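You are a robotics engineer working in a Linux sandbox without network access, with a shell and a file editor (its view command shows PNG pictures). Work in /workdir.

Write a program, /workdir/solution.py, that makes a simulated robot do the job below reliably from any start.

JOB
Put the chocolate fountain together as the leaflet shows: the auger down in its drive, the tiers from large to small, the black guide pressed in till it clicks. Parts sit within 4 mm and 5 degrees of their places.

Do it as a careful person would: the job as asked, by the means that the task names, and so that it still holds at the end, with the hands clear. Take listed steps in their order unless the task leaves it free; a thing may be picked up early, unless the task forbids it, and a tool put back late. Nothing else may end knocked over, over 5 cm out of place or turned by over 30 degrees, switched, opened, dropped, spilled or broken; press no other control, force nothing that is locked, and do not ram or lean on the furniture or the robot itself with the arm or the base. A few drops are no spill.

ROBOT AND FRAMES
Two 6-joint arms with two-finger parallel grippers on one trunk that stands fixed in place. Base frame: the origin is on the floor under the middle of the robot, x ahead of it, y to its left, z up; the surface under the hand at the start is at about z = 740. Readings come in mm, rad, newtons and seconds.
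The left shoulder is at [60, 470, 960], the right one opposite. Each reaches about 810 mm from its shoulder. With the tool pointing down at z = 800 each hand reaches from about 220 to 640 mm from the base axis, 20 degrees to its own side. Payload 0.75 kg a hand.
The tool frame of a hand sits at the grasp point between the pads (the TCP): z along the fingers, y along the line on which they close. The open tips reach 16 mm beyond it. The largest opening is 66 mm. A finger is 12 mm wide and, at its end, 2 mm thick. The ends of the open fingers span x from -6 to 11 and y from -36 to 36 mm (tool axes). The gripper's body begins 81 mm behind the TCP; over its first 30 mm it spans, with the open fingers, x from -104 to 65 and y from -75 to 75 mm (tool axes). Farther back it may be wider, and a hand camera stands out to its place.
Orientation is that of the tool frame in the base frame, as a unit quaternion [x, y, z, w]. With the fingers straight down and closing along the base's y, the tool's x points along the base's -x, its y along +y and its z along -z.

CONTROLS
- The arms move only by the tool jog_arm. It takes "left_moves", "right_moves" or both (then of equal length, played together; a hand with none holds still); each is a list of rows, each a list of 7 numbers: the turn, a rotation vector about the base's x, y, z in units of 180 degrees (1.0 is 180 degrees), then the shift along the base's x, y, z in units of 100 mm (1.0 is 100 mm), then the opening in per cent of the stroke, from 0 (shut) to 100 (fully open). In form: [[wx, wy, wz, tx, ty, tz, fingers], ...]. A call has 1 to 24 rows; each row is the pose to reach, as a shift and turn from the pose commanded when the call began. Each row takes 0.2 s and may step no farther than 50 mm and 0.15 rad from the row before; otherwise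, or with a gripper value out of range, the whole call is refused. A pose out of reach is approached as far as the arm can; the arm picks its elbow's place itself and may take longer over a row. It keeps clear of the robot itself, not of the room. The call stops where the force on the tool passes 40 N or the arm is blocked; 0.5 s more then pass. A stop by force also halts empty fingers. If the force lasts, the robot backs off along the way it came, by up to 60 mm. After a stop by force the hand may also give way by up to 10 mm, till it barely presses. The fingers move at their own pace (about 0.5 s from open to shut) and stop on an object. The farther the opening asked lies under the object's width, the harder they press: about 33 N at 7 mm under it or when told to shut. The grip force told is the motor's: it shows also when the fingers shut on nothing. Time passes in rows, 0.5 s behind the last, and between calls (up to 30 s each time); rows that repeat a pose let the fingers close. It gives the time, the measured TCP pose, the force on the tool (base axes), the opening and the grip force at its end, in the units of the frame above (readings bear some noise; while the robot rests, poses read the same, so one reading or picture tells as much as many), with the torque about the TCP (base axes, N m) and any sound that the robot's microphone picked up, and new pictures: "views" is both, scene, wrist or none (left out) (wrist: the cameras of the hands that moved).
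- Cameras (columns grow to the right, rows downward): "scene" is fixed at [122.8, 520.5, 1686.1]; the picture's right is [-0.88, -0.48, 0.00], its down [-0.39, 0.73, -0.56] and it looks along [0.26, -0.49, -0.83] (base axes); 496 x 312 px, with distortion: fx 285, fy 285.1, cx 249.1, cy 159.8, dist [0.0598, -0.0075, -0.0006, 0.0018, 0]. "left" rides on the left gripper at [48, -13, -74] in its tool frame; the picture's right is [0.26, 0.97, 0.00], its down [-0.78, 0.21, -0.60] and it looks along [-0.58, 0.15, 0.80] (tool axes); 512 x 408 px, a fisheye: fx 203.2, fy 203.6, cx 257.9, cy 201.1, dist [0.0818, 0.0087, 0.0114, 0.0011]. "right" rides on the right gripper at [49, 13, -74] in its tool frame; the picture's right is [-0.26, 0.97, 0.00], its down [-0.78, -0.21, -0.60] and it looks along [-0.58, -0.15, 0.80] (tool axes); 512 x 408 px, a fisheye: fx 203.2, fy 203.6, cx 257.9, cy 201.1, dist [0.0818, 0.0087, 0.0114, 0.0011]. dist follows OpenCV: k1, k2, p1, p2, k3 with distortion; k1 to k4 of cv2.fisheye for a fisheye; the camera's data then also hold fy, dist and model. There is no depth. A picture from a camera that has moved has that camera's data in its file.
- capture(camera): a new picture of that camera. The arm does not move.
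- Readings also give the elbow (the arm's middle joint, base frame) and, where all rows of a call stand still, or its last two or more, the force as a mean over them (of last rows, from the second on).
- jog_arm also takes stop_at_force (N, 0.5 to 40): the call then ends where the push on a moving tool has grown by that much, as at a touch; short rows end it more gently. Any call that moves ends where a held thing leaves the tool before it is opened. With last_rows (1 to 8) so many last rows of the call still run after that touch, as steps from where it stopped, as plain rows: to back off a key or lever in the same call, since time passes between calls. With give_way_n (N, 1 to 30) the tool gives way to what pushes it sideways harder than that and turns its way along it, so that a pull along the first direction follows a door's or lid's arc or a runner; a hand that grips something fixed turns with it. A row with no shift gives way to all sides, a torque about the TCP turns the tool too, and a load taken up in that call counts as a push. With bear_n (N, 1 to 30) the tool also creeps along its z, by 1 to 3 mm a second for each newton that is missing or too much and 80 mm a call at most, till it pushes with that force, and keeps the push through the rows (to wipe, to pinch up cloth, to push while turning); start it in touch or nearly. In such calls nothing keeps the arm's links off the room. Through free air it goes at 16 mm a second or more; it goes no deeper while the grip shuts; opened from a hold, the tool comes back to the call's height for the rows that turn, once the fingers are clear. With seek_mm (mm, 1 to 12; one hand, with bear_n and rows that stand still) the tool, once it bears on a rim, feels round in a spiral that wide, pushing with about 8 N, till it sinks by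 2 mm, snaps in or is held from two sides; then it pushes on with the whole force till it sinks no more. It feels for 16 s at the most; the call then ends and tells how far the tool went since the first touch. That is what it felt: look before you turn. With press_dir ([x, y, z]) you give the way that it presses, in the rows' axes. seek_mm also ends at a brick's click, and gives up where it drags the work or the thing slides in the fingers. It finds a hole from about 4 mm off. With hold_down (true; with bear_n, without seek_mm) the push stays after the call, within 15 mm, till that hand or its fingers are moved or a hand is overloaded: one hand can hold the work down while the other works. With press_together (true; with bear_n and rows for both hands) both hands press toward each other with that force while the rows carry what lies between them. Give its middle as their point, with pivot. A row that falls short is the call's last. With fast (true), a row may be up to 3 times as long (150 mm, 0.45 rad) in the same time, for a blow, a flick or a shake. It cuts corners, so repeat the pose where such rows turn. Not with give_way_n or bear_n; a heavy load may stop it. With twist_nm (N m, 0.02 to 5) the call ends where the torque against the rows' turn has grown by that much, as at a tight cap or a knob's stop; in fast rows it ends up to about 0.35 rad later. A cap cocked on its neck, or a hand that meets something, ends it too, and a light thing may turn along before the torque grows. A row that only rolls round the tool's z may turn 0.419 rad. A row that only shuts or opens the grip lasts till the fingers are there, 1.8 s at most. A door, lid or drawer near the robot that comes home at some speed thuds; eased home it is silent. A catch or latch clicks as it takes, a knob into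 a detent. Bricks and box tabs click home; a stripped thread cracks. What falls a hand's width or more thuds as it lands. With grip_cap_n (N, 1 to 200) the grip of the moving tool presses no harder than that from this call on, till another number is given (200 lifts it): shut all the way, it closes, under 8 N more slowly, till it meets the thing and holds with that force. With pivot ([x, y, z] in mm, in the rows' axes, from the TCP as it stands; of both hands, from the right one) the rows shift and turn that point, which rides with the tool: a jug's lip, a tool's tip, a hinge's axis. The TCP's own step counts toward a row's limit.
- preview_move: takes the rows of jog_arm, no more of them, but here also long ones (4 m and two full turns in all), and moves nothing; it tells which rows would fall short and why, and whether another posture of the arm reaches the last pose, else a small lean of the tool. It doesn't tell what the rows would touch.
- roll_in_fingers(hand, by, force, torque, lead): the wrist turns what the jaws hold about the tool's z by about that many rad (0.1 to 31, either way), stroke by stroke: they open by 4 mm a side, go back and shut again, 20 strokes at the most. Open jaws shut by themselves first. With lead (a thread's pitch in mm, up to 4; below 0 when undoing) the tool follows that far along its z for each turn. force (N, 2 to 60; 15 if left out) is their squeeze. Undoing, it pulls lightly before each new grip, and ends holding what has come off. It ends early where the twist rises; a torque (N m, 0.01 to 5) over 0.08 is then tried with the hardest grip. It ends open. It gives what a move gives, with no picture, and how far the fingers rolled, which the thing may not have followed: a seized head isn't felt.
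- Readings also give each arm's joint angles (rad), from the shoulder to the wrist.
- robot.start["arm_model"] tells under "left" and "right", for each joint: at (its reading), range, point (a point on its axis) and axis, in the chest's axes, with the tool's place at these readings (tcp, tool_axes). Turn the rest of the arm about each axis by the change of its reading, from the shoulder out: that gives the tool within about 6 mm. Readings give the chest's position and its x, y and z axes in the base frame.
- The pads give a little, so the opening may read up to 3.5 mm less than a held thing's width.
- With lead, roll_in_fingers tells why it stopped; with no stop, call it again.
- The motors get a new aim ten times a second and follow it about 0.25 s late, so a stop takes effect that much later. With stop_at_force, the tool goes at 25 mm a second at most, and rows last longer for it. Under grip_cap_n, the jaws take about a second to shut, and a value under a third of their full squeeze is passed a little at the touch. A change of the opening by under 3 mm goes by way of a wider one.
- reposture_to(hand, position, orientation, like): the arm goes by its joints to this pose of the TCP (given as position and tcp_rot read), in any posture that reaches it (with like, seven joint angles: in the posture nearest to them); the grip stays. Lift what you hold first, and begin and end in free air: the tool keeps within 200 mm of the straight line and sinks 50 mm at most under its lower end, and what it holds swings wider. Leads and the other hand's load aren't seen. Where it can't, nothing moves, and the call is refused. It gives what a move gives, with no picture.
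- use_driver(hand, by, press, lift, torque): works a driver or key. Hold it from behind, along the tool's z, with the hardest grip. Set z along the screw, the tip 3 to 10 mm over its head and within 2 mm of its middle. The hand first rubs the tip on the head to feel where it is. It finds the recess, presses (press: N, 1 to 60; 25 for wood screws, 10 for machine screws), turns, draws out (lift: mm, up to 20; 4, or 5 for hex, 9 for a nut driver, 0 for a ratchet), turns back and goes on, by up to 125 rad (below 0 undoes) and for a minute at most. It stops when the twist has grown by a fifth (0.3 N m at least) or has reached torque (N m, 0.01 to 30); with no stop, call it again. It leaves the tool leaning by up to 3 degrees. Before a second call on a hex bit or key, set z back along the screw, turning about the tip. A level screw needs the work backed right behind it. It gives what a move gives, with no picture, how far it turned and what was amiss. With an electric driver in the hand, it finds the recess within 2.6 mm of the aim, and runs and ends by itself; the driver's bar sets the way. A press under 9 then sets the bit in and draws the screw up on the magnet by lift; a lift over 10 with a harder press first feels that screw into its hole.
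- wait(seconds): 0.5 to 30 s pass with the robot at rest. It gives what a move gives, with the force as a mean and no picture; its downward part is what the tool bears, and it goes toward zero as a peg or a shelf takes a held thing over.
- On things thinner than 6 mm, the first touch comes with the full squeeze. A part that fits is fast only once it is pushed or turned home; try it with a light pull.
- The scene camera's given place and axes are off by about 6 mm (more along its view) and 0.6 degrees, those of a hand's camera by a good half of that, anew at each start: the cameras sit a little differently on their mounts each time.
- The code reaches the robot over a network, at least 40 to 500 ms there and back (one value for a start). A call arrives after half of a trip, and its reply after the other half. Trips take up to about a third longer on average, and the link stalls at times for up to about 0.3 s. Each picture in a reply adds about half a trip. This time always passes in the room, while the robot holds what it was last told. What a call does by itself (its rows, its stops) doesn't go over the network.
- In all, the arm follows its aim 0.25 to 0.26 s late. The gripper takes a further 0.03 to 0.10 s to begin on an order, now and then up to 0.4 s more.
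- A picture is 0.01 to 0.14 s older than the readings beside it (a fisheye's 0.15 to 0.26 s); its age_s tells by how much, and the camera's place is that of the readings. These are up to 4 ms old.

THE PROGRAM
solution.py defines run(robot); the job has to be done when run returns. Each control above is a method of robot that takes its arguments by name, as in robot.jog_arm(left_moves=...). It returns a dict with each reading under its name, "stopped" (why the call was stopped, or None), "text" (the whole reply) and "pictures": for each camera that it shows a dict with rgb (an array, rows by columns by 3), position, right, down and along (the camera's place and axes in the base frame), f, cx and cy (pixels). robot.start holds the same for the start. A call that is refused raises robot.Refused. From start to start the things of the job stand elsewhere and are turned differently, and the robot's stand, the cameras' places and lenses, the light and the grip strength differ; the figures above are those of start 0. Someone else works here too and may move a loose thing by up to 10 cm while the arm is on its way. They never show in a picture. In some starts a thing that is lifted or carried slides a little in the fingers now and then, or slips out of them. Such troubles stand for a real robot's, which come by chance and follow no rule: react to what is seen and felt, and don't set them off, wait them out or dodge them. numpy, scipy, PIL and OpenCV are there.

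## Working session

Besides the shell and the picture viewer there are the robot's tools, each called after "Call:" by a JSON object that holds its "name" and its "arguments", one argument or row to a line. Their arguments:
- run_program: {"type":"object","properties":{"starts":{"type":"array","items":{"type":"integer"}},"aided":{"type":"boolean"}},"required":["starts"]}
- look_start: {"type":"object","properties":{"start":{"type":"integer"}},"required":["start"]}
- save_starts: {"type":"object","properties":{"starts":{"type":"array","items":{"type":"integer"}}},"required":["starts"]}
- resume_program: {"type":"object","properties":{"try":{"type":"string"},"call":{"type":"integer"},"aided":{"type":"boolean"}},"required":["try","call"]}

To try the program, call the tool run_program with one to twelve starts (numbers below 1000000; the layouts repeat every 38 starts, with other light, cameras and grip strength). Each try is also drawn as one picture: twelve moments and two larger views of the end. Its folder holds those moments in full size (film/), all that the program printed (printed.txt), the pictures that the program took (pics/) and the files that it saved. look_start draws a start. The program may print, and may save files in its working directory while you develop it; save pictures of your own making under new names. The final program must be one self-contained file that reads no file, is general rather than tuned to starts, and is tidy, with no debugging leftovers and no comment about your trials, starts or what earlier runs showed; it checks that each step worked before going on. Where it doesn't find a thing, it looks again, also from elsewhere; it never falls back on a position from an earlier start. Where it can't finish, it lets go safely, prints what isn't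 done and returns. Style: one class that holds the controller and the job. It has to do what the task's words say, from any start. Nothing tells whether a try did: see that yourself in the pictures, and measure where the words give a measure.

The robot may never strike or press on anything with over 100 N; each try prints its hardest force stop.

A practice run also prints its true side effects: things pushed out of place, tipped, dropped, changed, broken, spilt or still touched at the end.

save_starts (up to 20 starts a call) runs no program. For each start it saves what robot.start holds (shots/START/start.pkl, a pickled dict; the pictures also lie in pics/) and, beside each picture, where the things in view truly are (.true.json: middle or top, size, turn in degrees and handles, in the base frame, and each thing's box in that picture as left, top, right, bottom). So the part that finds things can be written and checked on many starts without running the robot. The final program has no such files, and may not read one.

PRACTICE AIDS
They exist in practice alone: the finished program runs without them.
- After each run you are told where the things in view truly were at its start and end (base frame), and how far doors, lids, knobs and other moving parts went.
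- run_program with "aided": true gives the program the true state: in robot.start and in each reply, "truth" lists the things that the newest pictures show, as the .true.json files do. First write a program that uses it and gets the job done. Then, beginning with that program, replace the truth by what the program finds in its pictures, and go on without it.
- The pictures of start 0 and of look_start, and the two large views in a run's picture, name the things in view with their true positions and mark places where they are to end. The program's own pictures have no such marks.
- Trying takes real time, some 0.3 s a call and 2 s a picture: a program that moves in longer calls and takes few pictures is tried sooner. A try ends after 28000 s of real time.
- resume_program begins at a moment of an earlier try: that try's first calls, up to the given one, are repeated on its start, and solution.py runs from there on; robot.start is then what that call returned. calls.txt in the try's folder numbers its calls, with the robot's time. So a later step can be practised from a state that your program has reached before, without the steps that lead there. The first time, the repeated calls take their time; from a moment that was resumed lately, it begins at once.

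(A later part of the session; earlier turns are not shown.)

```bash
cd /workdir && ls && wc -l src/*.py && cat build.sh devsol.py
```

```text
__pycache__
build.sh
campose.pkl
dev.py
devlib.py
devsol.py
ed.py
fing.py
fitlib.py
g1.py
g2.py
g3.py
g4.py
g5.py
g6.py
g7.py
geo.py
kin.py
lib.py
mock.py
mont.py
off.py
pics
play.py
runs
shapefit.pkl
shapefit.py
sheet.py
shots
solution.py
src
start0
summ.py
survey.py
t1.py
t2.py
t3.py
v
   80 src/a_head.py
  100 src/b_shapes.py
  294 src/c_vision.py
  108 src/d_arm.py
   46 src/e_parts.py
  187 src/f_control.py
   68 src/g_seeing.py
  332 src/h_handling.py
  103 src/i_survey.py
   90 src/j_job.py
 1408 total
cd /workdir; cat src/[a-z]_*.py > solution.py; python -m pyflakes solution.py 2>/dev/null; python -c "import solution"; wc -l solution.py
import sys; sys.path.insert(0,'/workdir')
from dev import *
def run(robot):
    Dev(robot).run()
```

```bash
cd /workdir && cat src/a_*.py src/b_*.py src/c_*.py src/d_*.py
```

```text
"""Assemble the chocolate fountain with two soft arms, guided by the hand cameras."""
from types import SimpleNamespace

import cv2
import numpy as np
from scipy.sparse.csgraph import shortest_path
from scipy.spatial import cKDTree
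from scipy.spatial.transform import Rotation

UP = np.array([0.0, 0.0, 1.0])
EYE = np.eye(3)


def turn(vector):
    return Rotation.from_rotvec(np.array(vector, float)).as_matrix()


def turn_of(matrix):
    return Rotation.from_matrix(matrix).as_rotvec()


def length(v):
    return np.linalg.norm(v, axis=-1)


def unit(v):
    return v / (length(v)[..., None] + 1e-12)


def pose(rotation=EYE, position=(0, 0, 0)):
    """A 4 x 4 frame, or an array of them."""
    out = np.zeros(np.broadcast_shapes(np.shape(rotation)[:-2], np.shape(position)[:-1]) + (4, 4))
    out[..., :3, :3], out[..., :3, 3], out[..., 3, 3] = rotation, position, 1
    return out


def inverse(frame):
    return np.linalg.inv(frame)


def carry(frame, points):
    return np.asarray(points) @ frame[:3, :3].T + frame[:3, 3]


def local(frame, points):
    return (np.asarray(points) - frame[:3, 3]) @ frame[:3, :3]


def shifted(frame, shift):
    return pose(frame[..., :3, :3], frame[..., :3, 3] + shift)


def twisted(frame, twist):
    """The frame, shifted by twist[:3] and turned about its own origin by twist[3:]."""
    return pose(turn(twist[..., 3:]) @ frame[:3, :3], frame[:3, 3] + twist[..., :3])


def twist_between(start, end):
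    return np.r_[end[:3, 3] - start[:3, 3], turn_of(end[:3, :3] @ start[:3, :3].T)]


def twists(frame, axes, centre):
    """Columns of the twists of a frame that turns about the given axes through centre."""
    axes = np.atleast_2d(axes)
    return np.hstack([np.cross(axes, frame[:3, 3] - centre), axes]).T


def slides(directions):
    directions = np.atleast_2d(directions)
    return np.hstack([directions, 0 * directions]).T


def eased(steps):
    """A column of shares up to 1 that starts and ends gently and takes about so many full steps."""
    gaps = np.r_[0.3, 0.7, np.ones(max(int(np.ceil(steps)) - 2, 0)), 0.7, 0.3] if steps > 1 else np.ones(1)
    return (np.cumsum(gaps) / gaps.sum())[:, None]


def backed(tool, distance):
    return shifted(tool, -distance * tool[..., :3, 2])


# ---------------------------------------------------------------- the parts (mm)

BOARD_TOP, AUGER_PITCH = 754.0, 16.15


def solid(*rows, wires=None, hull=None):
    """A solid of revolution from rows of (radius, height, mark), going up its outside.

    Mark 1: the circle shows as a line; 0: only as a silhouette; -1: never; -2: nor does the next face.
    `wires` gives further edges, `hull` a wider profile that holds them.
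    """
    rows = np.array(rows, float)
    hull = rows[:, :2] if hull is None else np.array(hull, float)
    radius, height = hull.max(0)
    empty = np.ones((int(height) + 200, int(radius) + 100), np.uint8)
    cv2.fillPoly(empty, [np.rint(hull + [0, 100]).astype(np.int32)], 0)
    field = cv2.distanceTransform(empty, cv2.DIST_L2, 5)
    rims = [(r, z) for a, b in zip(hull, hull[1:]) for r, z in np.linspace(a, b, int(length(b - a) / 25) + 2)[1:]]
    skin = [(r * np.cos(a), r * np.sin(a), z, 2) for r, z in rims
            for a in np.linspace(0, 2 * np.pi, int(r / 6) + 3, endpoint=False)]
    return SimpleNamespace(
        profile=rows[:, :2], marks=rows[:, 2], wires=wires, radius=radius, height=height, middle=UP * height / 2,
        balls=np.array(skin), gap=lambda p: lookup(field, np.stack([length(p[..., :2]), p[..., 2] + 100], -1)))


def block(low, high, wires=None):
    middle, half = np.add(low, high) / 2, np.subtract(high, low) / 2
    return SimpleNamespace(profile=None, wires=wires, middle=middle, radius=length(half[:2]),
                           gap=lambda p: length(np.maximum(np.abs(p - middle) - half, 0)))


def body(shape, frame):
    return SimpleNamespace(shape=shape, frame=frame, free={}, support=0.0, count=0)


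def tier(radius, height, bore):
    collar, shoulder = bore + 2.6, height - 15
    dome = [(collar + f * (radius - collar), g * shoulder, 0) for f, g in ((0.85, 0.395), (0.6, 0.735), (0.3, 0.95))]
    return solid((bore, shoulder - 2, -2), (radius - 1, 0, -2), (radius, 0.5, 1), *dome, (collar, shoulder, 1),
                 (collar, height, 1), (bore, height, 1), (bore, shoulder - 2, -1))


def flight_edges(eye):
    heights = np.arange(23, 168.1, AUGER_PITCH / 14)
    angles = 2 * np.pi * (heights - 164) / AUGER_PITCH
    points = np.c_[11 * np.cos(angles), 11 * np.sin(angles), heights]
    for a, b, nearness in zip(points, points[1:], np.cos(angles - np.arctan2(eye[1], eye[0]))):
        below = eye[2] < a[2]
        lower, upper = nearness > 0 or below, (nearness > 0) == below
        for lift in [-0.7] * int(lower) + [0.7] * int(upper):
            if abs(nearness) < 0.87:
                yield a + lift * UP, b + lift * UP


def board_edges(eye):
    for axis, half, width in ((0, 180, 420), (1, 420, 180)):
        for side in (-1, 1):
            middle = side * width * EYE[1 - axis] - UP * (14 if side * eye[1 - axis] > width else 1)
            yield middle - (half - 25) * EYE[axis], middle + (half - 25) * EYE[axis]


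def holder_edges(eye):
    corners = np.array([(30, 30, 0), (-30, 30, 0), (-30, -30, 0), (30, -30, 0), (30, 30, 0)], float)
    for a, b in zip(corners, corners[1:]):
        yield a + 45 * UP, b + 45 * UP
        if (eye - a) @ (a + b) > 0:
            yield from ((a, b), (a, a + 45 * UP), (b, b + 45 * UP))


SHAPES = {
    "board": block((-180, -420, -14), (180, 420, 0), board_edges),
    "holder": block((-30, -30, 0), (30, 30, 45), holder_edges),
    "base": solid((0, 3, -2), (79.3, 3, 0), (71, 67.5, 0), (69.2, 72.6, 0), (60, 75, 1), (11, 75, 1), (11, 96, 0),
                  (10, 97, 0), (0, 97, -1),
                  hull=((0, 0), (89, 0), (89, 45), (73, 50), (70, 75), (11, 75), (11, 97), (0, 97))),
    "basin": solid((11.4, 0, -2), (61.6, 0, 0), (97.3, 37, 0), (96.8, 38, 1), (60.6, 2.5, 1), (13.3, 2.5, -1),
                   (13.3, 21.6, 0), (11.4, 21.6, 1), (11.4, 0, -1)),
    "column": solid((14, 0, -2), (24.8, 0, 0), (24.8, 75.5, 1), (21.8, 76, -1), (21.8, 116, 1), (18.8, 116.5, -1),
                    (18.8, 152.3, 1), (15.8, 153, -1), (15.8, 185.2, 1), (12.8, 185.2, 1), (12.8, 0, -1)),
    "auger": solid((0, 0, -2), (3.5, 0, 0), (4.9, 2.5, 0), (4.9, 16.5, 0), (3.9, 17, -1), (3.9, 206.7, 0),
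                   (0, 206.7, -1), wires=flight_edges,
                   hull=((0, 0), (5, 0), (11, 20), (11, 169), (4, 169), (4, 207), (0, 207))),
    "large": tier(71.3, 40.7, 22.5),
    "middle": tier(57.2, 36.7, 19.5),
    "small": tier(43.3, 33.5, 16.5),
    "crown": solid((16.5, 0, -2), (19.6, 0, 0), (19.6, 12.7, 0), (26.9, 16.7, 1), (26.9, 27.7, 1), (24.8, 27.7, 1),
                   (24.8, 18.8, 1), (12.9, 15, 1), (12.9, 12, -1), (16.5, 12, -1)),
    "guide": solid((5.3, 0, -2), (8, 0, 0), (8, 33.8, 1), (5.3, 33.8, 1), (5.3, 0, -1),
                   hull=((0, 0), (13, 0), (17, 10), (17, 13), (8, 13), (8, 34), (0, 34))),
}
AUGER_IN_HOLDER = pose(turn(-np.pi / 2 * UP), 4 * UP)
KNOB = solid((0, 0, -2), (11.7, 0, 0), (11.5, 8.5, 1), (0, 8.5, -1))
KNOB_PLACE = pose(turn([np.pi / 2, 0, 0]), (0, -75.5, 30))
SURROUNDINGS = (block((-900, -900, -99), (900, 900, -14)), block((225, -450, -14), (900, 200, 60)),
                block((245, -450, 60), (900, 200, 140)), block((270, -450, 140), (900, 200, 255)),
                block((-900, 640, -14), (900, 900, 900)))
OVER_BOARD = block((-200, -440, 0), (300, 440, 215))
PLATFORM = block((-300, -700, 0), (180, 700, 835))


# ---------------------------------------------------------------- cameras and outline fitting

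def project(shot, points):
    d = local(shot.frame, points)
    x, y, z, k = d[..., 0], d[..., 1], d[..., 2], shot.dist
    if shot.fisheye:
        r = np.hypot(x, y) + 1e-9
        t = np.minimum(np.arctan2(r, z), 1.5)
        t2 = t * t
        s = t * (1 + t2 * (k[0] + t2 * (k[1] + t2 * (k[2] + t2 * k[3])))) / r
        u, v = x * s, y * s
    else:
        a, b = np.clip(x / np.maximum(z, 1), -1.5, 1.5), np.clip(y / np.maximum(z, 1), -1.5, 1.5)
        r2 = a * a + b * b
        s = 1 + r2 * (k[0] + r2 * (k[1] + r2 * k[4]))
        u = a * s + 2 * k[2] * a * b + k[3] * (r2 + 2 * a * a)
        v = b * s + k[2] * (r2 + 2 * b * b) + 2 * k[3] * a * b
    return np.stack([u, v], -1) * shot.focal + shot.centre


def make_shot(picture):
    axes = np.array([picture["right"], picture["down"], picture["along"]], float).T
    rgb = np.asarray(picture["rgb"])[..., :3]
    shot = SimpleNamespace(
        frame=pose(Rotation.from_matrix(axes).as_matrix(), picture["position"]), rgb=rgb,
        fisheye=picture.get("model") == "fisheye", dist=np.asarray(picture["dist"], float),
        focal=np.array([picture["f"], picture.get("fy", picture["f"])]),
        centre=np.array([picture["cx"], picture["cy"]]), free={})
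    shot.image = cv2.GaussianBlur((rgb.astype(np.float32) / 255) ** 2.2, (0, 0), 0.6)
    rows, columns = np.mgrid[:rgb.shape[0], :rgb.shape[1]]
    inside = np.hypot(columns - shot.centre[0], rows - shot.centre[1]) < (246 if shot.fisheye else 1e4)
    shot.depth = np.pad(np.where(inside, 1e4, 0)[2:-2, 2:-2], 2).astype(np.float32)
    return shot


def cover(shot, centres, radii):
    """Enter balls into a shot's map of how far it can see at each pixel."""
    eye = shot.frame[:3, 3]
    distances = length(centres - eye)
    for i in np.argsort(-distances):
        ray = (centres[i] - eye) / distances[i]
        if distances[i] > radii[i] + 12 and ray @ shot.frame[:3, 2] > 0.15:
            across = unit(np.cross(ray, shot.frame[:3, 1] + 1e-3))
            a = np.linspace(0, 2 * np.pi, 12, endpoint=False)[:, None]
            spread = np.tan(np.arcsin(radii[i] / distances[i]) + 0.012)
            ring = eye + ray + spread * (np.cos(a) * across + np.sin(a) * np.cross(ray, across))
            ball = cv2.fillConvexPoly(np.zeros(shot.depth.shape, np.uint8), np.rint(project(shot, ring)).astype(int), 1)
            np.minimum(shot.depth, distances[i], out=shot.depth, where=ball > 0)


def lookup(image, pixels):
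    """The nearest pixels of an image; those outside take the value at its border."""
    ij = np.rint(pixels).astype(int)
    return image[np.clip(ij[..., 1], 0, image.shape[0] - 1), np.clip(ij[..., 0], 0, image.shape[1] - 1)]


def hidden(profile, points, eye):
    """Which points a solid of revolution hides from the eye (all in the solid's frame)."""
    distance = length(eye - points)[:, None]
    d = (eye - points) / distance
    step = np.diff(profile, axis=0)
    dz = np.where(np.abs(step[:, 1]) < 1e-3, 1e-3, step[:, 1])
    u0, u1 = (points[:, 2:] - profile[:-1, 1]) / dz, d[:, 2:] / dz
    r0, r1 = profile[:-1, 0] + step[:, 0] * u0, step[:, 0] * u1
    a = (d[:, :2] ** 2).sum(1, keepdims=True) - r1 * r1 + 1e-12
    b = (points[:, :2] * d[:, :2]).sum(1, keepdims=True) - r0 * r1
    square = b * b - a * ((points[:, :2] ** 2).sum(1, keepdims=True) - r0 * r0)
    out = np.zeros(len(points), bool)
    for sign in (-1, 1):
        t = (sign * np.sqrt(np.maximum(square, 0)) - b) / a
        u = u0 + u1 * t
        out |= ((square > 0) & (t > 0.05) & (t < distance) & (u >= 0) & (u <= 1)).any(1)
    return out


def outline(shape, eye, step):
    """Points, tangents and outward normals of the edges that a shape shows to the eye."""
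    found = [np.zeros((0, 9))]
    if shape.profile is not None:
        r, z = shape.profile.T
        along = unit(np.diff(shape.profile, axis=0))
        nr, nz = along[:, 1], -along[:, 0]
        reach, facing = np.hypot(*eye[:2]) + 1e-9, np.arctan2(eye[1], eye[0])
        level = nr * r[:-1] + nz * (z[:-1] - eye[2])
        for i in range(len(r) - 1):
            if i and r[i] > 0.5 and shape.marks[i] >= 0:
                a = np.linspace(0, 2 * np.pi, max(10, int(2 * np.pi * r[i] / step)), endpoint=False)
                below, above = (nr[j] * reach * np.cos(a) > level[j] for j in (i - 1, i))
                a = a[(below != above) | (below & (shape.marks[i] > 0))] + facing
                c, s, m = np.cos(a), np.sin(a), unit(np.array([nr[i - 1] + nr[i], nz[i - 1] + nz[i]]))
                found.append(np.c_[r[i] * c, r[i] * s, z[i] + 0 * a, -s, c, 0 * a, m[0] * c, m[0] * s, m[1] + 0 * a])
            if abs(nr[i]) * reach > abs(level[i]) and shape.marks[i] > -2:
                count = int(round(np.hypot(r[i + 1] - r[i], z[i + 1] - z[i]) / step))
                f = np.tile((np.arange(count) + 0.5) / max(count, 1), 2)
                a = facing + np.repeat([-1, 1], count) * np.arccos(level[i] / (nr[i] * reach))
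                c, s, radius = np.cos(a), np.sin(a), r[i] + f * (r[i + 1] - r[i])
                found.append(np.c_[radius * c, radius * s, z[i] + f * (z[i + 1] - z[i]), along[i, 0] * c,
                                   along[i, 0] * s, along[i, 1] + 0 * a, nr[i] * c, nr[i] * s, nz[i] + 0 * a])
    for start, end in shape.wires(eye) if shape.wires else ():
        count = max(1, int(round(length(end - start) / step)))
        f = (np.arange(count)[:, None] + 0.5) / count
        found.append(np.c_[start + f * (end - start), np.tile(unit(end - start), (count, 1)), np.zeros((count, 3))])
    return np.split(np.vstack(found), 3, axis=1)


def visible_edges(shot, frame, body, bodies, spacing):
    """The edges of a body, standing at frame, that the shot can show."""
    eye = shot.frame[:3, 3]
    eye_in_body = local(frame, eye)
    distance = max(length(eye_in_body - body.shape.middle), 60)
    points, tangents, normals = outline(body.shape, eye_in_body, spacing * distance / shot.focal[0])
    lifted = carry(frame, points + 0.3 * normals)
    seen = lookup(shot.depth, project(shot, lifted)) > length(lifted - eye)
    for other in bodies:
        if other.shape.profile is not None and seen.any():
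            seen[seen] = ~hidden(other.shape.profile, local(other.frame, lifted[seen]), local(other.frame, eye))
    return carry(frame, points[seen]), tangents[seen] @ frame[:3, :3].T


def edge_strength(shot, pixels, normals, offsets):
    """The change of light across each edge point at the given offsets along its normal, and its contrast."""
    grid = np.r_[offsets[0] - 0.5, offsets, offsets[-1] + 0.5]
    line = pixels[:, None] + grid[None, :, None] * normals[:, None]
    side = (normals[:, ::-1] * [-1, 1])[:, None]
    colour = 0
    for k in (-1, 0, 1):
        at = (line + k * side).astype(np.float32)
        colour = colour + cv2.remap(shot.image, at[..., 0], at[..., 1], cv2.INTER_CUBIC,
                                    borderMode=cv2.BORDER_REPLICATE) / 3
    change = np.sqrt(((colour[:, 2:] - colour[:, :-2]) ** 2).mean(-1))
    return np.stack([change, change / (np.maximum(colour[:, 1:-1].mean(-1), 0) + 0.01) ** 0.7], -1)


def edge_tables(strength, offsets, spread):
    """For each edge point and offset: how well nearby image edges support it, and where they lie."""
    (middle, contrast), before, after = strength[:, 1:-1].transpose(2, 0, 1), strength[:, :-2, 0], strength[:, 2:, 0]
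    weight = ((middle > before) & (middle >= after)) * contrast ** 2 / (contrast ** 2 + 0.08 ** 2)
    place = offsets[1:-1] + 0.5 * np.clip((after - before) / (2 * (2 * middle - before - after) + 1e-9), -0.5, 0.5)
    kernel = np.exp(-0.5 * ((offsets[1:-1, None] - offsets) / spread) ** 2)
    total = weight @ kernel
    return total / (total + 0.3) * 1.3, (weight * place) @ kernel / (total + 1e-9)


def fit_outlines(shots, bodies, search=0.0, starts=150, spacing=3.0):
    """Move shots and bodies so that the bodies' edges lie on those of the pictures.

    Each has `free`, a dict of named 6 x n matrices: its twists per standard deviation of
    unknowns that it may share with others. `search` is the farthest shift tried, in pixels.
    Frames are changed in place; each body gets `support`, the share of its edges that was found.
    """
    things, slots, size = shots + bodies, {}, 0
    for thing in things:
        for name, columns in thing.free.items():
            if name not in slots:
                slots[name] = slice(size, size + columns.shape[1])
                size += columns.shape[1]
    bases, origins = {}, [thing.frame for thing in things]
    for thing in things:
        bases[id(thing)] = np.zeros((6, size))
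        for name, columns in thing.free.items():
            bases[id(thing)][:, slots[name]] = columns
    x, information = np.zeros(size), np.eye(size)
    rounds = [(search, (4, 2.5, 1.5, 1))] * (search > 8) + [(min(search, 8), (2, 1.3, 0.9))] * (search > 0)
    for number, (span, spreads) in enumerate(rounds + [(0, (1.2, 0.8)), (0, (0.7, 0.6))]):
        offsets = np.arange(-np.ceil(span) - 4, np.ceil(span) + 4.1, 0.5)
        rows, strengths, owners = [], [], []
        for shot in shots:
            for index, body in enumerate(bodies):
                if getattr(body, "only", None) not in (None, shot):
                    continue
                points, tangents = visible_edges(shot, body.frame, body, bodies, spacing * (1.5 if span > 8 else 1))
                if len(points) == 0:
                    continue
                pixels = project(shot, points)
                slope = np.stack([project(shot, points + 0.01 * e) - pixels for e in EYE], -1) / 0.01
                normals = unit(np.einsum("nij,nj->ni", slope, tangents))[:, ::-1] * [1, -1]
                g = np.einsum("ni,nij->nj", normals, slope)
                rows.append(np.c_[g, np.cross(points - body.frame[:3, 3], g)] @ bases[id(body)]
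                            - np.c_[g, np.cross(points - shot.frame[:3, 3], g)] @ bases[id(shot)])
                strengths.append(edge_strength(shot, pixels, normals, offsets))
                owners.append(np.full(len(points), index))
        if not rows:
            owners, support = np.zeros(0, int), np.zeros((1, 0))
            break
        slope, strength, owners = np.vstack(rows), np.vstack(strengths), np.concatenate(owners)
        steps = np.zeros((1, size))
        if span:
            steps = np.random.default_rng(number).normal(size=(starts // (number + 1), size))
            steps[0] = 0
            steps /= np.maximum(1, 1.3 * np.percentile(np.abs(steps @ slope.T), 90, axis=1) / span)[:, None]
        for spread in spreads:
            weights, places = edge_tables(strength, offsets, spread)
            share = 1 / (0.6 + spread) ** 2
            for _ in range(5):
                now = steps @ slope.T
                at = np.arange(len(slope)), np.clip(np.rint(2 * (now - offsets[0])).astype(int), 0, len(offsets) - 1)
                support = weights[at]
                information = slope.T @ (slope * (support.mean(0) * share + 1e-4)[:, None]) + np.eye(size)
                pull = (support * np.clip(places[at] - now, -2 * spread, 2 * spread) * share) @ slope - x - steps
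                steps = steps + np.linalg.solve(information, pull.T).T * (1.3 if span else 1.0)
            order = np.argsort(0.5 * ((x + steps) ** 2).sum(1) - 0.5 * support.sum(1))
            steps, support = steps[order[:max(1, len(order) // 2)]], support[order]
        x = x + steps[0]
        for thing, origin in zip(things, origins):
            thing.frame = twisted(origin, bases[id(thing)] @ x)
    for index, body in enumerate(bodies):
        body.count = int((owners == index).sum())
        body.support = float(support[0, owners == index].mean()) if body.count else 0.0
    spread = np.linalg.inv(information)
    return SimpleNamespace(value={name: x[at] for name, at in slots.items()},
                           spread={name: spread[at, at] for name, at in slots.items()},
                           score=float(support[0].sum() - x @ x))


def wood(shot):
    """How brown each pixel is, from 0 to 1."""
    image = cv2.GaussianBlur(shot.image, (0, 0), 0.7) + 0.002
    warmth = np.log(image[..., 0] / image[..., 2])
    grey = np.percentile(warmth[(shot.depth > 5000) & (image[..., 1] > 0.1)], 35)
    return np.clip((warmth - grey - 0.3) / 0.25, 0, 1) * (image[..., 0] < 4 * image[..., 1])


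def wood_only(shot):
    """A copy of the shot that shows only where it is brown."""
    return SimpleNamespace(**{**vars(shot), "image": cv2.merge([cv2.GaussianBlur(0.2 + 0.3 * wood(shot), (0, 0), 0.8)] * 3)})


def find_board(shots):
    """The frame of the board that covers most of what is brown at its height."""
    x, y = np.mgrid[150:800:10, -700:900:10]
    points, brown, seen = np.stack([x, y, 0 * x + BOARD_TOP], -1), 0, 1e-9
    for shot in shots:
        pixels = project(shot, points)
        free = lookup(shot.depth, pixels) > 5000
        brown, seen = brown + free * lookup(wood(shot), pixels), seen + free
    votes = np.where(seen > 0.5, brown / seen - 0.15, 0)
    score = cv2.GaussianBlur(cv2.blur(votes, (84, 36), borderType=cv2.BORDER_CONSTANT), (0, 0), 1.5)
    return pose(EYE, points[np.unravel_index(score.argmax(), score.shape)] - [5, 5, 0])


def edge_field(shot, spread, known):
    """At each pixel: the doubled direction of nearby edges, weighted by their support, and whether it is seen.

    The edges of the known bodies are left out.
    """
    gx, gy = (cv2.Sobel(shot.image, -1, a, 1 - a, scale=1 / 8) for a in (1, 0))
    xx, yy, xy = (gx * gx).mean(-1), (gy * gy).mean(-1), (gx * gy).mean(-1)
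    change, angle = np.sqrt(xx + yy), 0.5 * np.arctan2(2 * xy, xx - yy)
    contrast = change / (shot.image.mean(-1) + 0.01) ** 0.7
    rows, columns = np.mgrid[:angle.shape[0], :angle.shape[1]].astype(np.float32)
    sides = [cv2.remap(change, columns + k * np.cos(angle), rows + k * np.sin(angle), cv2.INTER_LINEAR) for k in (-1, 1)]
    weight = (change >= np.maximum(*sides)) * contrast ** 2 / (contrast ** 2 + 0.07 ** 2)
    field = cv2.GaussianBlur(cv2.merge([weight * np.cos(2 * angle), weight * np.sin(2 * angle)]), (0, 0), spread)
    field *= 2.5 * spread / np.maximum(1, 2.5 * spread * length(field))[..., None]
    field = np.dstack([field, np.ones_like(weight)])
    for thing in known:
        if thing.shape.profile is not None:
            skin = project(shot, carry(thing.frame, thing.shape.balls[:, :3]))
            cv2.fillConvexPoly(field, cv2.convexHull(np.rint(skin).astype(np.int32)), (0, 0, 0.3))
    return field * (shot.depth > 5000)[..., None]


def sweep(shots, fields, shape, rotation, places):
    """How much more the shots speak for than against a shape, turned so, at each of many places."""
    scores, cells = np.zeros(len(places)), np.unique(places[:, :2] // 100 @ [1, 99], return_inverse=True)[1]
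    for cell in range(cells.max() + 1):
        members = places[cells == cell]
        frame = pose(rotation, members.mean(0))
        for shot, field in zip(shots, fields):
            eye = local(frame, shot.frame[:3, 3])
            points, tangents, normals = outline(shape, eye, 5 * length(eye) / shot.focal[0])
            if shape.profile is not None:
                seen = ~hidden(shape.profile, points + 0.3 * normals, eye)
                points, tangents = points[seen], tangents[seen]
            u, v = unit(project(shot, carry(frame, points + tangents)) - project(shot, carry(frame, points))).T
            found = lookup(field, project(shot, points @ rotation.T + members[:, None]))
            scores[cells == cell] += np.einsum("pnk,nk->p", found, np.c_[v * v - u * u, -2 * u * v, 0 * u - 0.25])
    return scores


def darkness(shots, points, bodies):
    """How much the shots speak for a small black thing at each of these points."""
    total = 0
    for shot in shots:
        light, eye = np.log(shot.image[..., 0] + 0.005), shot.frame[:3, 3]
        seen = (shot.depth > 5000).astype(np.float32)
        around = cv2.GaussianBlur(light * seen, (0, 0), 9) / (cv2.GaussianBlur(seen, (0, 0), 9) + 1e-6)
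        spots = (np.clip(around - cv2.GaussianBlur(light, (0, 0), 2), 0, 1.5) - 0.3) * seen
        free = [~hidden(b.shape.profile, local(b.frame, points), local(b.frame, eye))
                for b in bodies if b.shape.profile is not None]
        total = total + lookup(spots, project(shot, points)) * np.all(free, 0)
    return total


# ---------------------------------------------------------------- the arms

UPPER_ARM, FOREARM, HAND = np.array([59.55, 0, 300]), 300.0, 199.7
JOINT_LOW = np.array([-2.9, -1.7, 0.4, -2.9, 0.2, -2.9])
JOINT_HIGH = np.array([2.9, 1.17, 3.0, 2.9, 2.1, 2.9])
LEVERS = np.array([600, 600, 450, 200, 220, 120])
JOINT_DOUBT = np.array([0.003, 0.004, 0.004, 0.008, 0.008, 0.008])
COMPLIANCE = np.array([4, 5.4, 4, 20, 3.4, 20]) * 1e-6
STROKE = 66.0


def spin(axis, angles):
    return turn(np.multiply.outer(angles, EYE[axis]).reshape(-1, 3)).reshape(np.shape(angles) + (3, 3))


def attitude(azimuth, pitch, roll=0.0):
    """The tool pitched up from straight down towards the azimuth, then rolled about its own z."""
    return spin(2, azimuth) @ spin(1, np.pi - np.asarray(pitch)) @ spin(2, roll)


def chain(shoulder, q):
    """Elbow, wrist, joint axes and tool frame for any array of joint angles."""
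    q = np.asarray(q)
    waist = spin(2, q[..., 0])
    elbow = shoulder + waist @ spin(1, q[..., 1]) @ UPPER_ARM
    fore = waist @ spin(1, q[..., 1] + q[..., 2]) @ spin(2, q[..., 3])
    wrist = elbow + FOREARM * fore[..., 2]
    hand = fore @ spin(1, q[..., 4]) @ spin(2, q[..., 5])
    axes = np.stack([waist[..., 2], waist[..., 1], waist[..., 1], fore[..., 2], fore[..., 1], hand[..., 2]], -2)
    return SimpleNamespace(elbow=elbow, wrist=wrist, axes=axes, tool=pose(hand, wrist + HAND * hand[..., 2]),
                           pivots=np.stack([shoulder + 0 * elbow] * 2 + [elbow] + [wrist] * 3, -2))


def joints_for(shoulder, tool):
    """Joint angles for any array of tool frames; NaN where the wrist is out of reach."""
    d = tool[..., :3, 3] - HAND * tool[..., :3, 2] - shoulder
    upper, bend = np.linalg.norm(UPPER_ARM), np.arctan2(UPPER_ARM[0], UPPER_ARM[2])
    c = ((d * d).sum(-1) - upper ** 2 - FOREARM ** 2) / (2 * upper * FOREARM)
    waist, elbow = np.arctan2(d[..., 1], d[..., 0]), np.arccos(np.clip(c, -1, 1))
    lift = (np.arctan2(np.hypot(d[..., 0], d[..., 1]), d[..., 2])
            - np.arctan2(FOREARM * np.sin(elbow), upper + FOREARM * np.cos(elbow)))
    m = np.swapaxes(spin(2, waist) @ spin(1, lift + elbow), -1, -2) @ tool[..., :3, :3]
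    q = np.stack([waist, lift - bend, elbow + bend, np.arctan2(m[..., 1, 2], m[..., 0, 2]),
                  np.arccos(np.clip(m[..., 2, 2], -1, 1)), np.arctan2(m[..., 2, 1], -m[..., 2, 0])], -1)
    return np.where((np.abs(c) < 1)[..., None], q, np.nan)


def joint_room(q):
    """How far the joints are from their nearest limit; negative where they cannot be taken."""
    return np.nan_to_num(np.minimum(q - JOINT_LOW, JOINT_HIGH - q).min(-1), nan=-1.0)


def joint_twists(links, point):
    """How a frame at this point moves with each joint, as columns."""
    return np.hstack([np.cross(links.axes, point - links.pivots), links.axes]).T


def joint_slack(shoulder, q):
    """How far each joint sags under its load, and how far its command must lead to make it slip."""
    links = chain(shoulder, q)
    centres = np.stack([shoulder + 0.75 * (links.elbow - shoulder), links.elbow + 0.62 * (links.wrist - links.elbow),
                        links.wrist + links.tool[..., :3, :3] @ [-8, 0, 85]], -2)
    weights = np.array([[1, 1, 1]] * 2 + [[0, 1, 1]] + [[0, 0, 1]] * 3) * [7.75, 7.26, 7.06]
    moments = weights @ centres - weights.sum(1)[:, None] * links.pivots
    torque = (np.cross(moments, -UP) * links.axes).sum(-1) / 1000
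    sag = [0, 4.5, 7, 0, 2, 0] + torque * [0, 3, 0, 10, 0, 0]
    play = [2.3, 10, 6, 2.5, 4.5, 3.5] + np.abs(torque) * [0, 1.6, 0, 0, 0, 0]
    return sag / 1000, play / 1000


def finger_balls():
    """Balls (x, y, z, radius) that fill the finger on the +y side, y counted from its pad."""
    balls = []
    for z in (14, 10.5, 7, 3, -2, -8, -15, -23, -33, -45, -59, -73):
        half = np.interp(z, [-81, -60, -50, 16], [22, 23, 27, 5])
        inner, outer = np.interp(z, [-55, 16], [7.5, 0]), np.interp(z, [-81, -42, 16], [30, 26, 2])
        radius = max(0.55 * (outer - inner), 2)
        reach = max(half - 0.85 * radius, 0)
        balls += [(3 + x, (inner + outer) / 2, z - 1, radius) for x in np.linspace(-reach, reach, 4 if z > -20 else 3)]
    return np.array(balls + [(21, y, -47, 11) for y in (10, 15, 20)])


FINGER_BALLS = finger_balls()
FINGER_EDGES = np.array([[(0.2, -1.3, 9.5), (-20.7, 4.5, -48.6)], [(9.5, 0, 15.5), (16.1, 14.2, -17.4)]])
PALM_BALLS = np.array([(x, y, -95, 18) for x in (-8, 21) for y in (-62, -37, -12, 12, 37, 62)]
                      + [(0, 0, z, 33) for z in (-125, -160, -195)]
                      + [(x, 0, -123, 29) for x in (-45, -75, -103)] + [(40, 0, -100, 22)], float)


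def hand_balls(arm, width):
    finger = FINGER_BALLS + [0, width / 2, 0, 0]
    return np.vstack([finger, finger * [1, -1, 1, 1], PALM_BALLS, [(55, -15 * arm.side, -82, 13)]])


def arm_balls(arm, q, width, load=None):
    """Centres and radii of balls that fill the arm at any array of joint angles, with those of a load."""
    links, f = chain(arm.shoulder, q), np.linspace(0, 1, 8)[:, None]
    hand = hand_balls(arm, width) if load is None else np.vstack([hand_balls(arm, width), load])
    elbow, wrist = links.elbow[..., None, :], links.wrist[..., None, :]
    centres = [arm.shoulder + f[3:-1] * (elbow - arm.shoulder), elbow + f * (wrist - elbow),
               hand[:, :3] @ np.swapaxes(links.tool[..., :3, :3], -1, -2) + links.tool[..., None, :3, 3]]
    return np.concatenate(centres, -2), np.r_[[45] * 5, [36] * 7, hand[:, 3]]


def load_balls(shape, grip):
    return np.c_[carry(grip, shape.balls[:, :3]), shape.balls[:, 3]]
```

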